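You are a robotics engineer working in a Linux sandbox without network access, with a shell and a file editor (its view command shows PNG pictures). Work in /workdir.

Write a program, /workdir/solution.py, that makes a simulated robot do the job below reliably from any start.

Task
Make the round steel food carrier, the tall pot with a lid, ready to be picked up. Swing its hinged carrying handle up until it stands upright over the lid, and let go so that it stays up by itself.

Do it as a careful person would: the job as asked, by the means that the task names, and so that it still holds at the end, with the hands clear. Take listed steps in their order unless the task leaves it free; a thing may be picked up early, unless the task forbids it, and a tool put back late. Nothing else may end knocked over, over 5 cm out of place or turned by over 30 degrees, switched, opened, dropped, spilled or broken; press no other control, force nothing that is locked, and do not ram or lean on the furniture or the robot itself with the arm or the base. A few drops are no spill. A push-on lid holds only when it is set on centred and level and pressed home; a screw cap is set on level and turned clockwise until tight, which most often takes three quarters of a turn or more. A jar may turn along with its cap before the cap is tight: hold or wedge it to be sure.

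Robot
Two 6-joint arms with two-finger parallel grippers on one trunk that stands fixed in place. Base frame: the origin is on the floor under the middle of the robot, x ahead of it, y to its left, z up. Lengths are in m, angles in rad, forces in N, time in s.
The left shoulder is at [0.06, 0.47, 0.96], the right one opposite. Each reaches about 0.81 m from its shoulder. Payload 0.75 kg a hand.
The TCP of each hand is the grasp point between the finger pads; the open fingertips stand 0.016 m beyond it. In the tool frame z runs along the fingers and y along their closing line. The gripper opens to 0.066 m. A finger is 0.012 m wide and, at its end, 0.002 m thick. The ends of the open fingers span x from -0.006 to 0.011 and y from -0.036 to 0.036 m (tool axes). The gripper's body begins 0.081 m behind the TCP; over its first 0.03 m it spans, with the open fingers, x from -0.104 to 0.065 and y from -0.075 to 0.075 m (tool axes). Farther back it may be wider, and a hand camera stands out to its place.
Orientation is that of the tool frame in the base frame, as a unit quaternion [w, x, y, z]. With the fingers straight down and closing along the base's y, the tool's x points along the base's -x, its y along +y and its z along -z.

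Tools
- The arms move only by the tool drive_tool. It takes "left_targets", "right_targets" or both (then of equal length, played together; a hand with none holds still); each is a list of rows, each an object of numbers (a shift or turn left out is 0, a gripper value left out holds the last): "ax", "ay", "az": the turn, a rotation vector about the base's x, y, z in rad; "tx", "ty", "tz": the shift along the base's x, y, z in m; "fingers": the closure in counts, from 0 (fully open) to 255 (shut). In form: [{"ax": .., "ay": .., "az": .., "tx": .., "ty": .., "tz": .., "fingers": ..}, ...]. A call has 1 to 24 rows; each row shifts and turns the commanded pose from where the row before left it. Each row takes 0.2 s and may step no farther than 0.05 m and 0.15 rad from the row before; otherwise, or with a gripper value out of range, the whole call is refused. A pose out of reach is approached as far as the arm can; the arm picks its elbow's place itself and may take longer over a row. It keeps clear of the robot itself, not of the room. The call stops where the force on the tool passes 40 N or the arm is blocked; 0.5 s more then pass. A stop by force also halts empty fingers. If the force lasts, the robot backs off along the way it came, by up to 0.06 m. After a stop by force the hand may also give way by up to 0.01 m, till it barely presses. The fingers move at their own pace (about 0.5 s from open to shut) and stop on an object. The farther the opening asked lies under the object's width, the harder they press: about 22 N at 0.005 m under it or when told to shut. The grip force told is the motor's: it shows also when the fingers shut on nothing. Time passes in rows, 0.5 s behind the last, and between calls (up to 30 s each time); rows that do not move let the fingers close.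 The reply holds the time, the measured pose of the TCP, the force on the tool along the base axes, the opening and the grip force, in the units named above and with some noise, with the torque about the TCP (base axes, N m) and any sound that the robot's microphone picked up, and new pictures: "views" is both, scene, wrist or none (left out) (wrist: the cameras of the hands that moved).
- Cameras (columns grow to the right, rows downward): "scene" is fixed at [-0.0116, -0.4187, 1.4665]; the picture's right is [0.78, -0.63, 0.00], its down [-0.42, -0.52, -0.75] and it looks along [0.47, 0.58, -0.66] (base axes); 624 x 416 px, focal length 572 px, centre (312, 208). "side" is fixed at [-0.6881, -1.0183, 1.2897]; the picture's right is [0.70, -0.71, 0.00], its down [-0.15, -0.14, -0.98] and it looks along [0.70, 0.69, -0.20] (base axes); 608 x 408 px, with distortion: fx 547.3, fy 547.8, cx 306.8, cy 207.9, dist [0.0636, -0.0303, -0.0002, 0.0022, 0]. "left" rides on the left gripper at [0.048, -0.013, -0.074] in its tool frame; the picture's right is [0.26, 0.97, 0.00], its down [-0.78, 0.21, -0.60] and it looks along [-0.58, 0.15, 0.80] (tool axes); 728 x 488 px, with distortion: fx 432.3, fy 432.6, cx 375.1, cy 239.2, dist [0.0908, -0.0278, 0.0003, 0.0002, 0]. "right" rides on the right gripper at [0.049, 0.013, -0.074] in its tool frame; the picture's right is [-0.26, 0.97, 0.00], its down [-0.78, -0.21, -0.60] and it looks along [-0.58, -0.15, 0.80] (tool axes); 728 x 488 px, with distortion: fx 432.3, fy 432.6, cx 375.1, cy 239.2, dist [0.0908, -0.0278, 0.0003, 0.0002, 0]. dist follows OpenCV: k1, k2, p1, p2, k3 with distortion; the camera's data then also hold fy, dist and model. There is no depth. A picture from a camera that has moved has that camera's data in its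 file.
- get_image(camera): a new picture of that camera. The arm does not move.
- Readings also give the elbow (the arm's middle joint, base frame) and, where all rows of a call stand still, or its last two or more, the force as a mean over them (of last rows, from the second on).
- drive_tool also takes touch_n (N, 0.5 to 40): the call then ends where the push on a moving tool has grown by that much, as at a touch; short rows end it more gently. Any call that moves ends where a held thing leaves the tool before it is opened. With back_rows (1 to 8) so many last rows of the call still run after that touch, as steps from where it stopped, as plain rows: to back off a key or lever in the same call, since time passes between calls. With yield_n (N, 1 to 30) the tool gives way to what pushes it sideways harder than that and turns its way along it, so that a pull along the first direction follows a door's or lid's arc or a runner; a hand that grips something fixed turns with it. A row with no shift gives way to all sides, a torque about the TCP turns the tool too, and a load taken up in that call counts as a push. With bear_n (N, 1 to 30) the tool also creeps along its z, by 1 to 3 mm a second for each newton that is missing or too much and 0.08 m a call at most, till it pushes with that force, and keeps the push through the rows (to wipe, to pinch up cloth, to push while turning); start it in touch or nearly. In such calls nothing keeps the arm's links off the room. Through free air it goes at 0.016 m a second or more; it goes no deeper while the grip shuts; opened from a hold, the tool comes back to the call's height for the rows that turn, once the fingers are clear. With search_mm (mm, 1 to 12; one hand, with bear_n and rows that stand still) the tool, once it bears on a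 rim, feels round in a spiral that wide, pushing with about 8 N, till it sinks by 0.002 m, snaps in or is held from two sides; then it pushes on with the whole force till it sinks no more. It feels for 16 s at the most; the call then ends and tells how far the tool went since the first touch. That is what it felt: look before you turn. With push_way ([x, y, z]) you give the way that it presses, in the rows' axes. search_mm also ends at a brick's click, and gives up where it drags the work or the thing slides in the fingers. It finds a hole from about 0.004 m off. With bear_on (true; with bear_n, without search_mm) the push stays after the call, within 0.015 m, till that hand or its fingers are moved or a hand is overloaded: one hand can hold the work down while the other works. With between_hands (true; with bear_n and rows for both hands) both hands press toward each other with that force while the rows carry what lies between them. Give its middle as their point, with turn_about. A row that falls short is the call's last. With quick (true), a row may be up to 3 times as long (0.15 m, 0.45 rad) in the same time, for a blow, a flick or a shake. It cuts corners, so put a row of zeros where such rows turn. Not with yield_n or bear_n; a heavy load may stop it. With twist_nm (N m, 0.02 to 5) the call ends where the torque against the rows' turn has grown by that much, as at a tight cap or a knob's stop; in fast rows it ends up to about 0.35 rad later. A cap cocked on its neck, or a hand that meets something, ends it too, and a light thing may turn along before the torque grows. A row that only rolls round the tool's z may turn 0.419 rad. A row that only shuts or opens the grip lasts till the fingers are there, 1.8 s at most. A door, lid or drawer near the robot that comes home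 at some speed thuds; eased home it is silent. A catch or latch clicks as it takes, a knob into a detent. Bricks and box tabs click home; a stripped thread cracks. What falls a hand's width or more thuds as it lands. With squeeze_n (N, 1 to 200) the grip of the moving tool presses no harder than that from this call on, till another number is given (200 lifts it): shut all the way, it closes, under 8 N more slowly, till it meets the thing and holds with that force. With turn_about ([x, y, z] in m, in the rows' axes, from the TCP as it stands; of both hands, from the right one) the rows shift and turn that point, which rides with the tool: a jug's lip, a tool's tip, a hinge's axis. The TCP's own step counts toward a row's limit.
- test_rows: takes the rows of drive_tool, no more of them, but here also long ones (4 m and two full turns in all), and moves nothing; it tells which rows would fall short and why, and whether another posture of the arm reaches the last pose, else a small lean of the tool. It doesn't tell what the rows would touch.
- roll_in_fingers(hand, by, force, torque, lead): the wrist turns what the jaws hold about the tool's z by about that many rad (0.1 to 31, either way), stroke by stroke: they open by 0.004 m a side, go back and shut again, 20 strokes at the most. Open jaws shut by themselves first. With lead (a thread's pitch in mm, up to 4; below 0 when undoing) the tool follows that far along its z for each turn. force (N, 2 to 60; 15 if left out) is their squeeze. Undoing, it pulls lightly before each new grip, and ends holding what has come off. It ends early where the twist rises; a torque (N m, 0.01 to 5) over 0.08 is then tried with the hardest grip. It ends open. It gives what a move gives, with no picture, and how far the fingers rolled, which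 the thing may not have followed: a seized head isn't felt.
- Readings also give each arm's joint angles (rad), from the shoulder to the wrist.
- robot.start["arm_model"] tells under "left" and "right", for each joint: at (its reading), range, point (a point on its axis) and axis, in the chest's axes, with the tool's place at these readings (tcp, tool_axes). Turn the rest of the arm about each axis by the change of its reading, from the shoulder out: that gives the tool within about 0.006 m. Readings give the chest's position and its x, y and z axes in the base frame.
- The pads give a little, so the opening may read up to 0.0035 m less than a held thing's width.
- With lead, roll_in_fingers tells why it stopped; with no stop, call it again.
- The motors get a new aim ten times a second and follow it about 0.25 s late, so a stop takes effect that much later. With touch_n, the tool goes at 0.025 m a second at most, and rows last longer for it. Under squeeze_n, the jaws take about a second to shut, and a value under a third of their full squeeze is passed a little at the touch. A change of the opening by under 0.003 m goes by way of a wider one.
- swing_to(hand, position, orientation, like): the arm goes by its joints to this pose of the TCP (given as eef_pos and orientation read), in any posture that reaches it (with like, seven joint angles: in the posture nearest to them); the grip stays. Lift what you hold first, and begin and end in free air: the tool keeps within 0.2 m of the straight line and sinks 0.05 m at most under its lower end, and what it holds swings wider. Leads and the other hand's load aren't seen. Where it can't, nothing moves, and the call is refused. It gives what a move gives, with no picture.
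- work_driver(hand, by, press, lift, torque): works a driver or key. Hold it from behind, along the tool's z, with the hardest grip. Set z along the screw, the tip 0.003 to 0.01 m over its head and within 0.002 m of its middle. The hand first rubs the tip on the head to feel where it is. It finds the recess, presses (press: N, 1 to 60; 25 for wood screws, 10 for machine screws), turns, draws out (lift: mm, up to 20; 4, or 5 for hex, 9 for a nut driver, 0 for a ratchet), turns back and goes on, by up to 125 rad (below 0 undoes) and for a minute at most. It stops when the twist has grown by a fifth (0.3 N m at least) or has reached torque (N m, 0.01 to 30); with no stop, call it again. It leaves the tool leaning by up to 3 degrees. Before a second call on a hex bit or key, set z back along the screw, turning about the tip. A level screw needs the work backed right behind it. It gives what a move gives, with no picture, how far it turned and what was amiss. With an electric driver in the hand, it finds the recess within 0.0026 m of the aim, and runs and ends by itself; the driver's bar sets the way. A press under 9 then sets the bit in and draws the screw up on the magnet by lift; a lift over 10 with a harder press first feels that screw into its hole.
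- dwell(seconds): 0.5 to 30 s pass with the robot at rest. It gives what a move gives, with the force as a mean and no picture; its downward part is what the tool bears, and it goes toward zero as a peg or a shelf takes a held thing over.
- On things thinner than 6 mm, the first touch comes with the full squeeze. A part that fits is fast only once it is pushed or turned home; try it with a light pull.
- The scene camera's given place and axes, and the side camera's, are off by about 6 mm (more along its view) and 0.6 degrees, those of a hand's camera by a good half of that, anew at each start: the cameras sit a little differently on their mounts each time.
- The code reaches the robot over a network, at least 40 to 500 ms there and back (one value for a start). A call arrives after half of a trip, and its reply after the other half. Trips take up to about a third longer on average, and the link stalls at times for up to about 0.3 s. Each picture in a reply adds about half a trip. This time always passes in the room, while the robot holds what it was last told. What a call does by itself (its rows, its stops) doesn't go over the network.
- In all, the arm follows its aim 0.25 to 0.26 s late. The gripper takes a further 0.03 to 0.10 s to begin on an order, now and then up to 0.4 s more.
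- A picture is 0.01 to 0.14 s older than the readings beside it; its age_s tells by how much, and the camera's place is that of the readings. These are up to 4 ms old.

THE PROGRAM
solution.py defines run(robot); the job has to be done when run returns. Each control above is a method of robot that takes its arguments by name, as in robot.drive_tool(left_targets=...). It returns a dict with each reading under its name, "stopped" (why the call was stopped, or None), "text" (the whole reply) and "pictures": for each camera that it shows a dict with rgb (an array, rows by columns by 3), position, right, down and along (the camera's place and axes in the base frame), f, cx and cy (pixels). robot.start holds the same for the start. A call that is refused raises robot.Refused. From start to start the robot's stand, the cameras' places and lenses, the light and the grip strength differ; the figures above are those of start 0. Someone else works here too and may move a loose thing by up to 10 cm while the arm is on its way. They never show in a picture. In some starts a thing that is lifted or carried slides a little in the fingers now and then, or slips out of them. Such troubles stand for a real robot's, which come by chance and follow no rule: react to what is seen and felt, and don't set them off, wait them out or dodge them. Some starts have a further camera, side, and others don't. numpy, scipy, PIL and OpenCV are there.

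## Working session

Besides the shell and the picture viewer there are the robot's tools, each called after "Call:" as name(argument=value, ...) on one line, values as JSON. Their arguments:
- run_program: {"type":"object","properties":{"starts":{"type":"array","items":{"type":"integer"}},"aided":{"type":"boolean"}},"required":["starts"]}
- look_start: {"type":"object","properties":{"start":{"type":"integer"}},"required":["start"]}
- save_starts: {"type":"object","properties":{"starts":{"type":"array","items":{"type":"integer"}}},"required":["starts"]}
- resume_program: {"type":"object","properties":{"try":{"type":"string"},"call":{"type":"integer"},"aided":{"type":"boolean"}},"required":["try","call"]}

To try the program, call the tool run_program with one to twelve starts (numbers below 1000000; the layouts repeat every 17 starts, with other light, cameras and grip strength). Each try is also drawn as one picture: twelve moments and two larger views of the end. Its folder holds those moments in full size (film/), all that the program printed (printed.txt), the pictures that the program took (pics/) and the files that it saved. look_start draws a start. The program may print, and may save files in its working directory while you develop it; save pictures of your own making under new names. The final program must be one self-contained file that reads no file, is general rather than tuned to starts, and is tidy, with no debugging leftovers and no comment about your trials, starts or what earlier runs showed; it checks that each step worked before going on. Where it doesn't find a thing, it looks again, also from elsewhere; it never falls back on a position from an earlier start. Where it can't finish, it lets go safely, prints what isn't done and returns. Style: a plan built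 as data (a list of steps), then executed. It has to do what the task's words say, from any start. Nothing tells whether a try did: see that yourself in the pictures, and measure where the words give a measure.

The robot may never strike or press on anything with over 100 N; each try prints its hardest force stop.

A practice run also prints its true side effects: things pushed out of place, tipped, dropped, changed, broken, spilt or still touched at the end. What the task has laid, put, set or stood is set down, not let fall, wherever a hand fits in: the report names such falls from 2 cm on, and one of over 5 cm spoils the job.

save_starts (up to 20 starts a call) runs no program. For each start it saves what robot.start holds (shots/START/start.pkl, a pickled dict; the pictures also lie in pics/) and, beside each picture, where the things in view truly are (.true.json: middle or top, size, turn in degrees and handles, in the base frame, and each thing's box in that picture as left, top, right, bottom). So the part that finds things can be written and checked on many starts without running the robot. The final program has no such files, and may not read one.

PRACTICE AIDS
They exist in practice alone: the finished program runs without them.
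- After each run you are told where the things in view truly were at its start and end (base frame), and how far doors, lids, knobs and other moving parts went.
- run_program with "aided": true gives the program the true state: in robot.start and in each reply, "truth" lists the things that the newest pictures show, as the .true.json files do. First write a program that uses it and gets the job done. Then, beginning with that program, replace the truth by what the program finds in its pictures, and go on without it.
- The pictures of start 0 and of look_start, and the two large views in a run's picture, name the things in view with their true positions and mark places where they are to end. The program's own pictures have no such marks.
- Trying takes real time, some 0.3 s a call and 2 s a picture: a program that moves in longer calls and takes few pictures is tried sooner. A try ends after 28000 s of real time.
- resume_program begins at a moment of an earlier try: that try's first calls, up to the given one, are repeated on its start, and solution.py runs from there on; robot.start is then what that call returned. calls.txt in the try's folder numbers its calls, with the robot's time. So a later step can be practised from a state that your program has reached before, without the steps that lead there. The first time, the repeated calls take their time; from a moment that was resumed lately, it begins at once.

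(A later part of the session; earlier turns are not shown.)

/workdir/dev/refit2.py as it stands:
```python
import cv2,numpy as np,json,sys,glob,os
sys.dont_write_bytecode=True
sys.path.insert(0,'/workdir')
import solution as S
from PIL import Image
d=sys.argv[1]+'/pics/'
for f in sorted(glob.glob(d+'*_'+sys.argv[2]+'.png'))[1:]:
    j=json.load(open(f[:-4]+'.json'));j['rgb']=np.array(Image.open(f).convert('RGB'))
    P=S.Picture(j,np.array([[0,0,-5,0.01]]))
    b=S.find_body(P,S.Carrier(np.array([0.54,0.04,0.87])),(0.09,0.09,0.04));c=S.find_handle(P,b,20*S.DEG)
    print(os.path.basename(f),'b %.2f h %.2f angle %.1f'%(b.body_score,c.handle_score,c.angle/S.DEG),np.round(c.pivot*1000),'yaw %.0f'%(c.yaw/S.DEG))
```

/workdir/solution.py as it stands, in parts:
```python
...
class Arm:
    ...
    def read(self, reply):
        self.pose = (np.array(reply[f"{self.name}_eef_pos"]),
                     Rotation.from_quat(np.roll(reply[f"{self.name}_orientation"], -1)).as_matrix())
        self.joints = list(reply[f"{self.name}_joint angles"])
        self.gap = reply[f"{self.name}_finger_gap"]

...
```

Call:
run_program(starts=[86,440,6174,19937,57721,132049,216091,345678,456789,662607,756839,859433])

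```text
start 86: the program ran to its end; ended at 99 s after 54 calls; force stops 0; side effects: none; picture: runs/017_start86/film.png
truly, at the start (base frame, m): food carrier handle middle [0.471, 0.05, 0.843], turned to 114.0 degrees (shut 114.0, open 0.0); food carrier lid middle [0.53, 0.05, 0.907], turned -90.0 degrees; steel food carrier middle [0.53, 0.05, 0.818], turned -90.0 degrees
truly, at the end (base frame, m): food carrier handle middle [0.53, 0.048, 0.934], turned to 0.0 degrees (shut 114.0, open 0.0); food carrier lid middle [0.53, 0.048, 0.907], turned -89.0 degrees; steel food carrier middle [0.53, 0.048, 0.818], turned -89.0 degrees; washer middle [0.678, -0.05, 0.755], turned -54.0 degrees; washer middle [0.676, -0.048, 0.753], turned -67.0 degrees; washer middle [0.677, -0.047, 0.751], turned -84.0 degrees; hex nut middle [0.686, -0.028, 0.756], turned -35.0 degrees; washer middle [0.696, -0.063, 0.751], turned -45.0 degrees; washer middle [0.708, -0.105, 0.751], turned -44.0 degrees; washer middle [0.707, -0.082, 0.753], turned -87.0 degrees; washer middle [0.676, -0.008, 0.751], turned -47.0 degrees; washer middle [0.687, -0.027, 0.751], turned -37.0 degrees; washer middle [0.712, -0.105, 0.753], turned -46.0 degrees; washer middle [0.68, -0.004, 0.755], turned -87.0 degrees; washer middle [0.678, -0.002, 0.753], turned -49.0 degrees; washer middle [0.712, -0.079, 0.751], turned -63.0 degrees
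truly, parts that move: food carrier handle turns from 114 (shut) to 0 (open) degrees: 114 at the start, 0 to 114 on the way, 0 at the end
The handle stands by itself, 0.3 degrees from upright.

start 440: the program ran to its end; ended at 101 s after 55 calls; force stops 0; side effects: none; picture: runs/017_start440/film.png
truly, at the start (base frame, m): food carrier handle middle [0.471, 0.0, 0.843], turned to 114.0 degrees (shut 114.0, open 0.0); food carrier lid middle [0.53, 0.0, 0.907], turned -90.0 degrees; steel food carrier middle [0.53, 0.0, 0.818], turned -90.0 degrees
truly, at the end (base frame, m): food carrier handle middle [0.527, -0.001, 0.934], turned to 0.9 degrees (shut 114.0, open 0.0); food carrier lid middle [0.528, -0.001, 0.907], turned -89.0 degrees; steel food carrier middle [0.528, -0.001, 0.818], turned -89.0 degrees; washer middle [0.678, -0.1, 0.755], turned -54.0 degrees; washer middle [0.676, -0.098, 0.753], turned -67.0 degrees; washer middle [0.677, -0.097, 0.751], turned -84.0 degrees; hex nut middle [0.686, -0.078, 0.756], turned -35.0 degrees; washer middle [0.696, -0.113, 0.751], turned -45.0 degrees; washer middle [0.676, -0.058, 0.751], turned -47.0 degrees; washer middle [0.708, -0.155, 0.751], turned -44.0 degrees; washer middle [0.707, -0.132, 0.753], turned -87.0 degrees; washer middle [0.687, -0.077, 0.751], turned -37.0 degrees; washer middle [0.679, -0.054, 0.755], turned -87.0 degrees; washer middle [0.712, -0.155, 0.753], turned -46.0 degrees; washer middle [0.678, -0.052, 0.753], turned -49.0 degrees; washer middle [0.712, -0.129, 0.751], turned -63.0 degrees
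truly, parts that move: food carrier handle turns from 114 (shut) to 0 (open) degrees: 114 at the start, 0.9 to 114 on the way, 0.9 at the end
The handle stands by itself, 0.7 degrees from upright.

start 6174: the program ran to its end; ended at 102 s after 54 calls; force stops 0; side effects: none; picture: runs/017_start6174/film.png
truly, at the start (base frame, m): food carrier handle middle [0.421, -0.05, 0.843], turned to 114.0 degrees (shut 114.0, open 0.0); food carrier lid middle [0.48, -0.05, 0.907], turned -90.0 degrees; steel food carrier middle [0.48, -0.05, 0.818], turned -90.0 degrees; steel sleeve middle [0.641, 0.231, 0.768], turned 128.0 degrees; washer middle [0.622, -0.023, 0.751], turned -62.0 degrees; hex nut middle [0.64, -0.012, 0.754], turned -53.0 degrees; cone bolt middle [0.668, 0.133, 0.756], turned 47.0 degrees; steel sleeve middle [0.652, 0.243, 0.771], turned 48.0 degrees; washer middle [0.653, 0.011, 0.751], turned -42.0 degrees; steel sleeve middle [0.664, 0.208, 0.757], turned -96.0 degrees; buried steel sleeve middle [0.654, 0.24, 0.757], turned 64.0 degrees; hex nut middle [0.666, -0.017, 0.762], turned -59.0 degrees; steel sleeve middle [0.672, 0.244, 0.771], turned 42.0 degrees; buried steel sleeve middle [0.66, 0.252, 0.757], turned 64.0 degrees
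truly, at the end (base frame, m): food carrier handle middle [0.481, -0.048, 0.934], turned to 0.7 degrees (shut 114.0, open 0.0); food carrier lid middle [0.482, -0.048, 0.907], turned -90.0 degrees; steel food carrier middle [0.482, -0.048, 0.818], turned -90.0 degrees; steel sleeve middle [0.641, 0.231, 0.768], turned 128.0 degrees; steel sleeve middle [0.652, 0.243, 0.771], turned 48.0 degrees; cone bolt middle [0.668, 0.133, 0.756], turned 47.0 degrees; washer middle [0.622, -0.023, 0.751], turned -62.0 degrees; steel sleeve middle [0.672, 0.244, 0.771], turned 42.0 degrees; hex nut middle [0.64, -0.012, 0.754], turned -53.0 degrees; washer middle [0.653, 0.011, 0.751], turned -42.0 degrees; steel sleeve middle [0.686, 0.175, 0.757], turned 127.0 degrees; steel sleeve middle [0.674, 0.26, 0.772], turned -126.0 degrees; steel sleeve middle [0.649, 0.309, 0.764], turned 114.0 degrees; hex nut middle [0.666, -0.017, 0.762], turned -59.0 degrees; cone bolt middle [0.704, 0.094, 0.763], turned 24.0 degrees; steel sleeve middle [0.705, 0.172, 0.757], turned 127.0 degrees
truly, parts that move: food carrier handle turns from 114 (shut) to 0 (open) degrees: 114 at the start, 0.7 to 114 on the way, 0.7 at the end
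The handle stands by itself, 0.6 degrees from upright.

start 19937: the program ran to its end; ended at 152 s after 84 calls; force stops 0; side effects: none; picture: runs/017_start19937/film.png
truly, at the start (base frame, m): food carrier handle middle [0.471, 0.0, 0.843], turned to 114.0 degrees (shut 114.0, open 0.0); food carrier lid middle [0.53, 0.0, 0.907], turned -90.0 degrees; steel food carrier middle [0.53, 0.0, 0.818], turned -90.0 degrees
truly, at the end (base frame, m): food carrier handle middle [0.531, -0.006, 0.934], turned to -0.0 degrees (shut 114.0, open 0.0); food carrier lid middle [0.531, -0.006, 0.907], turned -86.0 degrees; steel food carrier middle [0.531, -0.006, 0.818], turned -86.0 degrees; washer middle [0.678, -0.1, 0.755], turned -54.0 degrees; washer middle [0.676, -0.098, 0.753], turned -67.0 degrees; washer middle [0.677, -0.097, 0.751], turned -84.0 degrees; washer middle [0.696, -0.113, 0.751], turned -45.0 degrees; hex nut middle [0.686, -0.078, 0.756], turned -35.0 degrees; washer middle [0.708, -0.155, 0.751], turned -44.0 degrees; washer middle [0.707, -0.132, 0.753], turned -87.0 degrees; washer middle [0.712, -0.155, 0.753], turned -46.0 degrees; washer middle [0.718, -0.176, 0.755], turned -68.0 degrees; washer middle [0.687, -0.077, 0.751], turned -37.0 degrees; washer middle [0.676, -0.058, 0.751], turned -47.0 degrees; washer middle [0.679, -0.054, 0.755], turned -87.0 degrees; washer middle [0.678, -0.052, 0.753], turned -49.0 degrees
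truly, parts that move: food carrier handle turns from 114 (shut) to 0 (open) degrees: 114 at the start, -0 to 114 on the way, -0 at the end
Could not pinch the handle: the carrier has moved.
The handle stands by itself, 0.3 degrees from upright.

start 57721: the program ran to its end; ended at 112 s after 57 calls; force stops 0; side effects: none; picture: runs/017_start57721/film.png
truly, at the start (base frame, m): food carrier handle middle [0.421, -0.05, 0.843], turned to 114.0 degrees (shut 114.0, open 0.0); food carrier lid middle [0.48, -0.05, 0.907], turned -90.0 degrees; steel food carrier middle [0.48, -0.05, 0.818], turned -90.0 degrees; hex nut middle [0.64, -0.012, 0.754], turned -53.0 degrees; washer middle [0.627, -0.07, 0.755], turned -67.0 degrees; washer middle [0.653, 0.011, 0.751], turned -42.0 degrees; steel sleeve middle [0.641, 0.231, 0.768], turned 128.0 degrees; cone bolt middle [0.668, 0.133, 0.756], turned 47.0 degrees; hex nut middle [0.666, -0.017, 0.762], turned -59.0 degrees; hex nut middle [0.646, -0.07, 0.762], turned -65.0 degrees; hex nut middle [0.663, -0.022, 0.754], turned -67.0 degrees; washer middle [0.628, -0.102, 0.753], turned -49.0 degrees; washer middle [0.63, -0.104, 0.755], turned -87.0 degrees; steel sleeve middle [0.652, 0.243, 0.771], turned 48.0 degrees; washer middle [0.626, -0.108, 0.751], turned -47.0 degrees; washer middle [0.638, -0.09, 0.751], turned -52.0 degrees
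truly, at the end (base frame, m): food carrier handle middle [0.481, -0.049, 0.934], turned to -1.0 degrees (shut 114.0, open 0.0); food carrier lid middle [0.48, -0.049, 0.907], turned -90.0 degrees; steel food carrier middle [0.48, -0.049, 0.818], turned -90.0 degrees; steel sleeve middle [0.641, 0.231, 0.768], turned 128.0 degrees; steel sleeve middle [0.652, 0.243, 0.771], turned 48.0 degrees; steel sleeve middle [0.664, 0.208, 0.757], turned -96.0 degrees; steel sleeve middle [0.672, 0.244, 0.771], turned 42.0 degrees; cone bolt middle [0.672, 0.222, 0.761], turned -95.0 degrees; steel sleeve middle [0.674, 0.261, 0.772], turned -126.0 degrees; washer middle [0.653, 0.011, 0.751], turned -42.0 degrees; steel sleeve middle [0.649, 0.309, 0.764], turned 114.0 degrees; buried steel sleeve middle [0.672, 0.277, 0.763], turned 101.0 degrees; buried steel sleeve middle [0.663, 0.29, 0.757], turned 86.0 degrees; cone bolt middle [0.693, 0.258, 0.771], turned 74.0 degrees; steel sleeve middle [0.632, 0.35, 0.763], turned -65.0 degrees; cone bolt middle [0.704, 0.094, 0.763], turned 24.0 degrees
truly, parts that move: food carrier handle turns from 114 (shut) to 0 (open) degrees: 114 at the start, -1 to 114 on the way, -1 at the end
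The handle stands by itself, 1.1 degrees from upright.

start 132049: the program ran to its end; ended at 106 s after 55 calls; force stops 0; side effects: none; picture: runs/017_start132049/film.png
truly, at the start (base frame, m): food carrier handle middle [0.471, 0.05, 0.843], turned to 114.0 degrees (shut 114.0, open 0.0); food carrier lid middle [0.53, 0.05, 0.907], turned -90.0 degrees; steel food carrier middle [0.53, 0.05, 0.818], turned -90.0 degrees; washer middle [0.678, -0.05, 0.755], turned -54.0 degrees; washer middle [0.676, -0.048, 0.753], turned -67.0 degrees; washer middle [0.677, -0.047, 0.751], turned -84.0 degrees; washer middle [0.676, -0.008, 0.751], turned -47.0 degrees; washer middle [0.68, -0.004, 0.755], turned -87.0 degrees; washer middle [0.678, -0.002, 0.753], turned -49.0 degrees; hex nut middle [0.686, -0.027, 0.756], turned -35.0 degrees
truly, at the end (base frame, m): food carrier handle middle [0.535, 0.05, 0.934], turned to 0.7 degrees (shut 114.0, open 0.0); food carrier lid middle [0.535, 0.05, 0.907], turned -91.0 degrees; steel food carrier middle [0.535, 0.05, 0.818], turned -91.0 degrees; washer middle [0.678, -0.05, 0.755], turned -54.0 degrees; washer middle [0.676, -0.048, 0.753], turned -67.0 degrees; washer middle [0.677, -0.047, 0.751], turned -84.0 degrees; hex nut middle [0.686, -0.027, 0.756], turned -35.0 degrees; washer middle [0.696, -0.063, 0.751], turned -45.0 degrees; washer middle [0.708, -0.105, 0.751], turned -44.0 degrees; washer middle [0.707, -0.082, 0.753], turned -87.0 degrees; washer middle [0.712, -0.104, 0.753], turned -46.0 degrees; washer middle [0.676, -0.008, 0.751], turned -47.0 degrees; washer middle [0.687, -0.027, 0.751], turned -37.0 degrees; washer middle [0.68, -0.004, 0.755], turned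 -87.0 degrees; washer middle [0.718, -0.126, 0.755], turned -68.0 degrees; washer middle [0.678, -0.002, 0.753], turned -49.0 degrees
truly, parts that move: food carrier handle turns from 114 (shut) to 0 (open) degrees: 114 at the start, 0.7 to 114 on the way, 0.7 at the end
The handle stands by itself, 0.3 degrees from upright.

start 216091: the program ran to its end; ended at 97 s after 56 calls; force stops 0; side effects: none; picture: runs/017_start216091/film.png
truly, at the start (base frame, m): food carrier handle middle [0.471, 0.05, 0.843], turned to 114.0 degrees (shut 114.0, open 0.0); food carrier lid middle [0.53, 0.05, 0.907], turned -90.0 degrees; steel food carrier middle [0.53, 0.05, 0.818], turned -90.0 degrees; washer middle [0.678, -0.05, 0.755], turned -54.0 degrees; washer middle [0.676, -0.048, 0.753], turned -67.0 degrees; washer middle [0.677, -0.047, 0.751], turned -84.0 degrees; washer middle [0.676, -0.008, 0.751], turned -47.0 degrees; washer middle [0.68, -0.004, 0.755], turned -87.0 degrees; hex nut middle [0.686, -0.027, 0.756], turned -35.0 degrees; washer middle [0.677, 0.03, 0.755], turned -67.0 degrees; washer middle [0.687, -0.027, 0.751], turned -37.0 degrees
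truly, at the end (base frame, m): food carrier handle middle [0.534, 0.048, 0.934], turned to 0.4 degrees (shut 114.0, open 0.0); food carrier lid middle [0.534, 0.048, 0.907], turned -92.0 degrees; steel food carrier middle [0.534, 0.048, 0.818], turned -92.0 degrees; washer middle [0.678, -0.05, 0.755], turned -54.0 degrees; washer middle [0.676, -0.048, 0.753], turned -67.0 degrees; washer middle [0.677, -0.047, 0.751], turned -84.0 degrees; hex nut middle [0.686, -0.027, 0.756], turned -35.0 degrees; washer middle [0.696, -0.063, 0.751], turned -45.0 degrees; washer middle [0.676, -0.008, 0.751], turned -47.0 degrees; washer middle [0.687, -0.027, 0.751], turned -37.0 degrees; washer middle [0.708, -0.105, 0.751], turned -44.0 degrees; washer middle [0.707, -0.082, 0.753], turned -87.0 degrees; washer middle [0.68, -0.004, 0.755], turned -87.0 degrees; washer middle [0.678, -0.002, 0.753], turned -49.0 degrees; washer middle [0.712, -0.104, 0.753], turned -46.0 degrees; washer middle [0.712, -0.079, 0.751], turned -63.0 degrees
truly, parts that move: food carrier handle turns from 114 (shut) to 0 (open) degrees: 114 at the start, 0.4 to 114 on the way, 0.4 at the end
The handle stands by itself, 0.1 degrees from upright.

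start 345678: the program ran to its end; ended at 94 s after 52 calls; force stops 0; side effects: none; picture: runs/017_start345678/film.png
truly, at the start (base frame, m): food carrier handle middle [0.421, -0.05, 0.843], turned to 114.0 degrees (shut 114.0, open 0.0); food carrier lid middle [0.48, -0.05, 0.907], turned -90.0 degrees; steel food carrier middle [0.48, -0.05, 0.818], turned -90.0 degrees; washer middle [0.627, -0.07, 0.755], turned -67.0 degrees; washer middle [0.653, 0.011, 0.751], turned -42.0 degrees; hex nut middle [0.646, -0.07, 0.762], turned -65.0 degrees; hex nut middle [0.666, -0.017, 0.762], turned -59.0 degrees; cone bolt middle [0.668, 0.133, 0.756], turned 47.0 degrees; steel sleeve middle [0.641, 0.231, 0.768], turned 128.0 degrees; washer middle [0.628, -0.102, 0.753], turned -49.0 degrees; washer middle [0.63, -0.104, 0.755], turned -87.0 degrees; washer middle [0.626, -0.108, 0.751], turned -47.0 degrees; washer middle [0.638, -0.09, 0.751], turned -52.0 degrees; hex nut middle [0.65, -0.072, 0.754], turned -52.0 degrees; steel sleeve middle [0.652, 0.243, 0.771], turned 48.0 degrees; cone bolt middle [0.672, -0.051, 0.756], turned 61.0 degrees
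truly, at the end (base frame, m): food carrier handle middle [0.483, -0.047, 0.934], turned to 0.6 degrees (shut 114.0, open 0.0); food carrier lid middle [0.483, -0.047, 0.907], turned -90.0 degrees; steel food carrier middle [0.483, -0.047, 0.818], turned -90.0 degrees; steel sleeve middle [0.641, 0.231, 0.768], turned 128.0 degrees; steel sleeve middle [0.652, 0.243, 0.771], turned 48.0 degrees; cone bolt middle [0.668, 0.133, 0.756], turned 47.0 degrees; steel sleeve middle [0.664, 0.208, 0.757], turned -96.0 degrees; washer middle [0.622, -0.023, 0.751], turned -62.0 degrees; steel sleeve middle [0.672, 0.244, 0.771], turned 42.0 degrees; hex nut middle [0.64, -0.012, 0.754], turned -53.0 degrees; cone bolt middle [0.672, 0.222, 0.761], turned -95.0 degrees; washer middle [0.653, 0.011, 0.751], turned -42.0 degrees; steel sleeve middle [0.674, 0.261, 0.772], turned -126.0 degrees; steel sleeve middle [0.649, 0.309, 0.764], turned 114.0 degrees; buried steel sleeve middle [0.672, 0.277, 0.763], turned 101.0 degrees; hex nut middle [0.666, -0.017, 0.762], turned -59.0 degrees
truly, parts that move: food carrier handle turns from 114 (shut) to 0 (open) degrees: 114 at the start, 0.6 to 114 on the way, 0.6 at the end
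The handle stands by itself, 0.4 degrees from upright.

start 456789: the program ran to its end; ended at 123 s after 55 calls; force stops 0; side effects: none; picture: runs/017_start456789/film.png
truly, at the start (base frame, m): food carrier handle middle [0.471, 0.0, 0.843], turned to 114.0 degrees (shut 114.0, open 0.0); food carrier lid middle [0.53, 0.0, 0.907], turned -90.0 degrees; steel food carrier middle [0.53, 0.0, 0.818], turned -90.0 degrees
truly, at the end (base frame, m): food carrier handle middle [0.53, 0.004, 0.934], turned to 0.5 degrees (shut 114.0, open 0.0); food carrier lid middle [0.53, 0.004, 0.907], turned -91.0 degrees; steel food carrier middle [0.53, 0.004, 0.818], turned -91.0 degrees; steel sleeve middle [0.691, 0.281, 0.768], turned 128.0 degrees; steel sleeve middle [0.702, 0.293, 0.771], turned 48.0 degrees; cone bolt middle [0.718, 0.183, 0.756], turned 47.0 degrees; washer middle [0.672, 0.027, 0.751], turned -62.0 degrees; steel sleeve middle [0.714, 0.258, 0.757], turned -96.0 degrees; hex nut middle [0.69, 0.038, 0.754], turned -53.0 degrees; washer middle [0.703, 0.061, 0.751], turned -42.0 degrees; steel sleeve middle [0.722, 0.294, 0.771], turned 42.0 degrees; steel sleeve middle [0.736, 0.225, 0.757], turned 127.0 degrees; steel sleeve middle [0.724, 0.31, 0.772], turned -126.0 degrees; hex nut middle [0.716, 0.033, 0.762], turned -59.0 degrees; steel sleeve middle [0.699, 0.359, 0.764], turned 114.0 degrees; cone bolt middle [0.754, 0.144, 0.763], turned 24.0 degrees
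truly, parts that move: food carrier handle turns from 114 (shut) to 0 (open) degrees: 114 at the start, 0.5 to 114 on the way, 0.5 at the end
The handle stands by itself, 0.2 degrees from upright.

start 662607: the program ran to its end; ended at 109 s after 54 calls; force stops 0; side effects: none; picture: runs/017_start662607/film.png
truly, at the start (base frame, m): food carrier handle middle [0.471, 0.0, 0.843], turned to 114.0 degrees (shut 114.0, open 0.0); food carrier lid middle [0.53, 0.0, 0.907], turned -90.0 degrees; steel food carrier middle [0.53, 0.0, 0.818], turned -90.0 degrees
truly, at the end (base frame, m): food carrier handle middle [0.529, -0.001, 0.934], turned to -0.4 degrees (shut 114.0, open 0.0); food carrier lid middle [0.528, -0.001, 0.907], turned -89.0 degrees; steel food carrier middle [0.528, -0.001, 0.818], turned -89.0 degrees; washer middle [0.678, -0.1, 0.755], turned -54.0 degrees; washer middle [0.676, -0.098, 0.753], turned -67.0 degrees; washer middle [0.677, -0.097, 0.751], turned -84.0 degrees; hex nut middle [0.686, -0.078, 0.756], turned -35.0 degrees; washer middle [0.696, -0.113, 0.751], turned -45.0 degrees; washer middle [0.708, -0.155, 0.751], turned -44.0 degrees; washer middle [0.707, -0.132, 0.753], turned -87.0 degrees; washer middle [0.676, -0.058, 0.751], turned -47.0 degrees; washer middle [0.687, -0.077, 0.751], turned -37.0 degrees; washer middle [0.712, -0.155, 0.753], turned -46.0 degrees; washer middle [0.679, -0.054, 0.755], turned -87.0 degrees; washer middle [0.678, -0.052, 0.753], turned -49.0 degrees; washer middle [0.712, -0.129, 0.751], turned -63.0 degrees
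truly, parts that move: food carrier handle turns from 114 (shut) to 0 (open) degrees: 114 at the start, -0.4 to 114 on the way, -0.4 at the end
The handle stands by itself, 0.6 degrees from upright.

start 756839: the program ran to its end; ended at 104 s after 54 calls; force stops 0; side effects: none; picture: runs/017_start756839/film.png
truly, at the start (base frame, m): food carrier handle middle [0.471, 0.0, 0.843], turned to 114.0 degrees (shut 114.0, open 0.0); food carrier lid middle [0.53, 0.0, 0.907], turned -90.0 degrees; steel food carrier middle [0.53, 0.0, 0.818], turned -90.0 degrees
truly, at the end (base frame, m): food carrier handle middle [0.53, 0.003, 0.934], turned to 0.6 degrees (shut 114.0, open 0.0); food carrier lid middle [0.531, 0.003, 0.907], turned -90.0 degrees; steel food carrier middle [0.531, 0.003, 0.818], turned -90.0 degrees; steel sleeve middle [0.691, 0.281, 0.768], turned 128.0 degrees; steel sleeve middle [0.702, 0.293, 0.771], turned 48.0 degrees; cone bolt middle [0.718, 0.183, 0.756], turned 47.0 degrees; steel sleeve middle [0.714, 0.258, 0.757], turned -96.0 degrees; washer middle [0.672, 0.027, 0.751], turned -62.0 degrees; buried steel sleeve middle [0.704, 0.29, 0.757], turned 64.0 degrees; hex nut middle [0.69, 0.038, 0.754], turned -53.0 degrees; washer middle [0.703, 0.061, 0.751], turned -42.0 degrees; steel sleeve middle [0.722, 0.294, 0.771], turned 42.0 degrees; buried steel sleeve middle [0.71, 0.302, 0.757], turned 64.0 degrees; cone bolt middle [0.722, 0.271, 0.761], turned -95.0 degrees; steel sleeve middle [0.736, 0.225, 0.757], turned 127.0 degrees; steel sleeve middle [0.724, 0.31, 0.772], turned -126.0 degrees
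truly, parts that move: food carrier handle turns from 114 (shut) to 0 (open) degrees: 114 at the start, 0.6 to 114 on the way, 0.6 at the end
The handle stands by itself, 0.4 degrees from upright.

start 859433: the program ran to its end; ended at 97 s after 54 calls; force stops 0; side effects: none; picture: runs/017_start859433/film.png
truly, at the start (base frame, m): food carrier handle middle [0.471, 0.0, 0.843], turned to 114.0 degrees (shut 114.0, open 0.0); food carrier lid middle [0.53, 0.0, 0.907], turned -90.0 degrees; steel food carrier middle [0.53, 0.0, 0.818], turned -90.0 degrees
truly, at the end (base frame, m): food carrier handle middle [0.528, -0.001, 0.934], turned to 0.5 degrees (shut 114.0, open 0.0); food carrier lid middle [0.529, -0.001, 0.907], turned -89.0 degrees; steel food carrier middle [0.529, -0.001, 0.818], turned -89.0 degrees; washer middle [0.678, -0.1, 0.755], turned -54.0 degrees; washer middle [0.676, -0.098, 0.753], turned -67.0 degrees; washer middle [0.677, -0.097, 0.751], turned -84.0 degrees; hex nut middle [0.686, -0.078, 0.756], turned -35.0 degrees; washer middle [0.696, -0.113, 0.751], turned -45.0 degrees; washer middle [0.676, -0.058, 0.751], turned -47.0 degrees; washer middle [0.707, -0.132, 0.753], turned -87.0 degrees; washer middle [0.687, -0.077, 0.751], turned -37.0 degrees; washer middle [0.679, -0.054, 0.755], turned -87.0 degrees; washer middle [0.678, -0.052, 0.753], turned -49.0 degrees; washer middle [0.712, -0.129, 0.751], turned -63.0 degrees; washer middle [0.712, -0.107, 0.753], turned -38.0 degrees; washer middle [0.713, -0.105, 0.755], turned -59.0 degrees
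truly, parts that move: food carrier handle turns from 114 (shut) to 0 (open) degrees: 114 at the start, 0.5 to 114 on the way, 0.5 at the end
The handle stands by itself, 0.2 degrees from upright.
```

```bash
cd /workdir; ls runs/017_start19937/pics/*.png | xargs -n1 basename | tail -1; python dev/refit2.py runs/017_start19937 right | head -13; head -50 runs/017_start19937/calls.txt | awk '{printf "%s:%s ",$1,substr($4,1,3)}'
```

```text
107_right.png
006_right.png b 0.64 h 0.61 angle 114.3 [539.  -4. 871.] yaw -2
010_right.png b 0.64 h 0.57 angle 114.3 [538.  -4. 871.] yaw -2
014_right.png b 0.64 h 0.62 angle 114.3 [538.  -4. 871.] yaw -2
018_right.png b 0.65 h 0.63 angle 114.2 [538.  -4. 871.] yaw -2
028_right.png b 0.65 h 0.51 angle 114.1 [551.  -7. 871.] yaw 3
044_right.png b 0.66 h 0.62 angle 114.2 [546.  -7. 871.] yaw -0
048_right.png b 0.66 h 0.60 angle 114.2 [546.  -7. 871.] yaw 0
052_right.png b 0.66 h 0.64 angle 114.2 [546.  -7. 871.] yaw 0
055_right.png b 0.66 h 0.62 angle 114.1 [546.  -7. 871.] yaw 0
065_right.png b 0.66 h 0.36 angle 114.0 [546.  -8. 871.] yaw 0
073_right.png b 0.61 h 0.45 angle 89.0 [539. -10. 870.] yaw -0
079_right.png b 0.68 h 0.35 angle 59.7 [539. -11. 870.] yaw 4
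084_right.png b 0.67 h 0.38 angle 35.7 [539. -11. 870.] yaw 3
1:swi 2:swi 3:get 4:dri 5:get 6:swi 7:dri 8:get 9:get 10:dri 11:get 12:get 13:dri 14:get 15:get 16:dri 17:dri 18:dri 19:dri 20:dri 21:get 22:dri 23:dri 24:dri 25:dri 26:dri 27:dri 28:dri 29:dri 30:swi 31:swi 32:get 33:dri 34:get 35:swi 36:dri 37:get 38:get 39:dri 40:get 41:get 42:dri 43:get 44:get 45:dri 46:dri 47:dri 48:dri 49:dri 50:get 
```

```bash
cd /workdir && md5sum solution.py && wc -l solution.py && python3 -c "import ast;ast.parse(open('solution.py').read());print('parses')" && grep -nE "open\(|imwrite|imread|pickle|truth|\.save\(|np\.load" solution.py; grep -n "print(" solution.py
```

```text
91a9392b6008772d8aabd9963c8b3cd6  solution.py
712 solution.py
parses
689:        print(f"Could not {step.what}: {trouble}.")
708:            print(f"The handle stands by itself, {abs(job.seen.angle) / DEG:.1f} degrees from upright.")
712:    print("Not done: the carrier's handle is not standing upright.")
```

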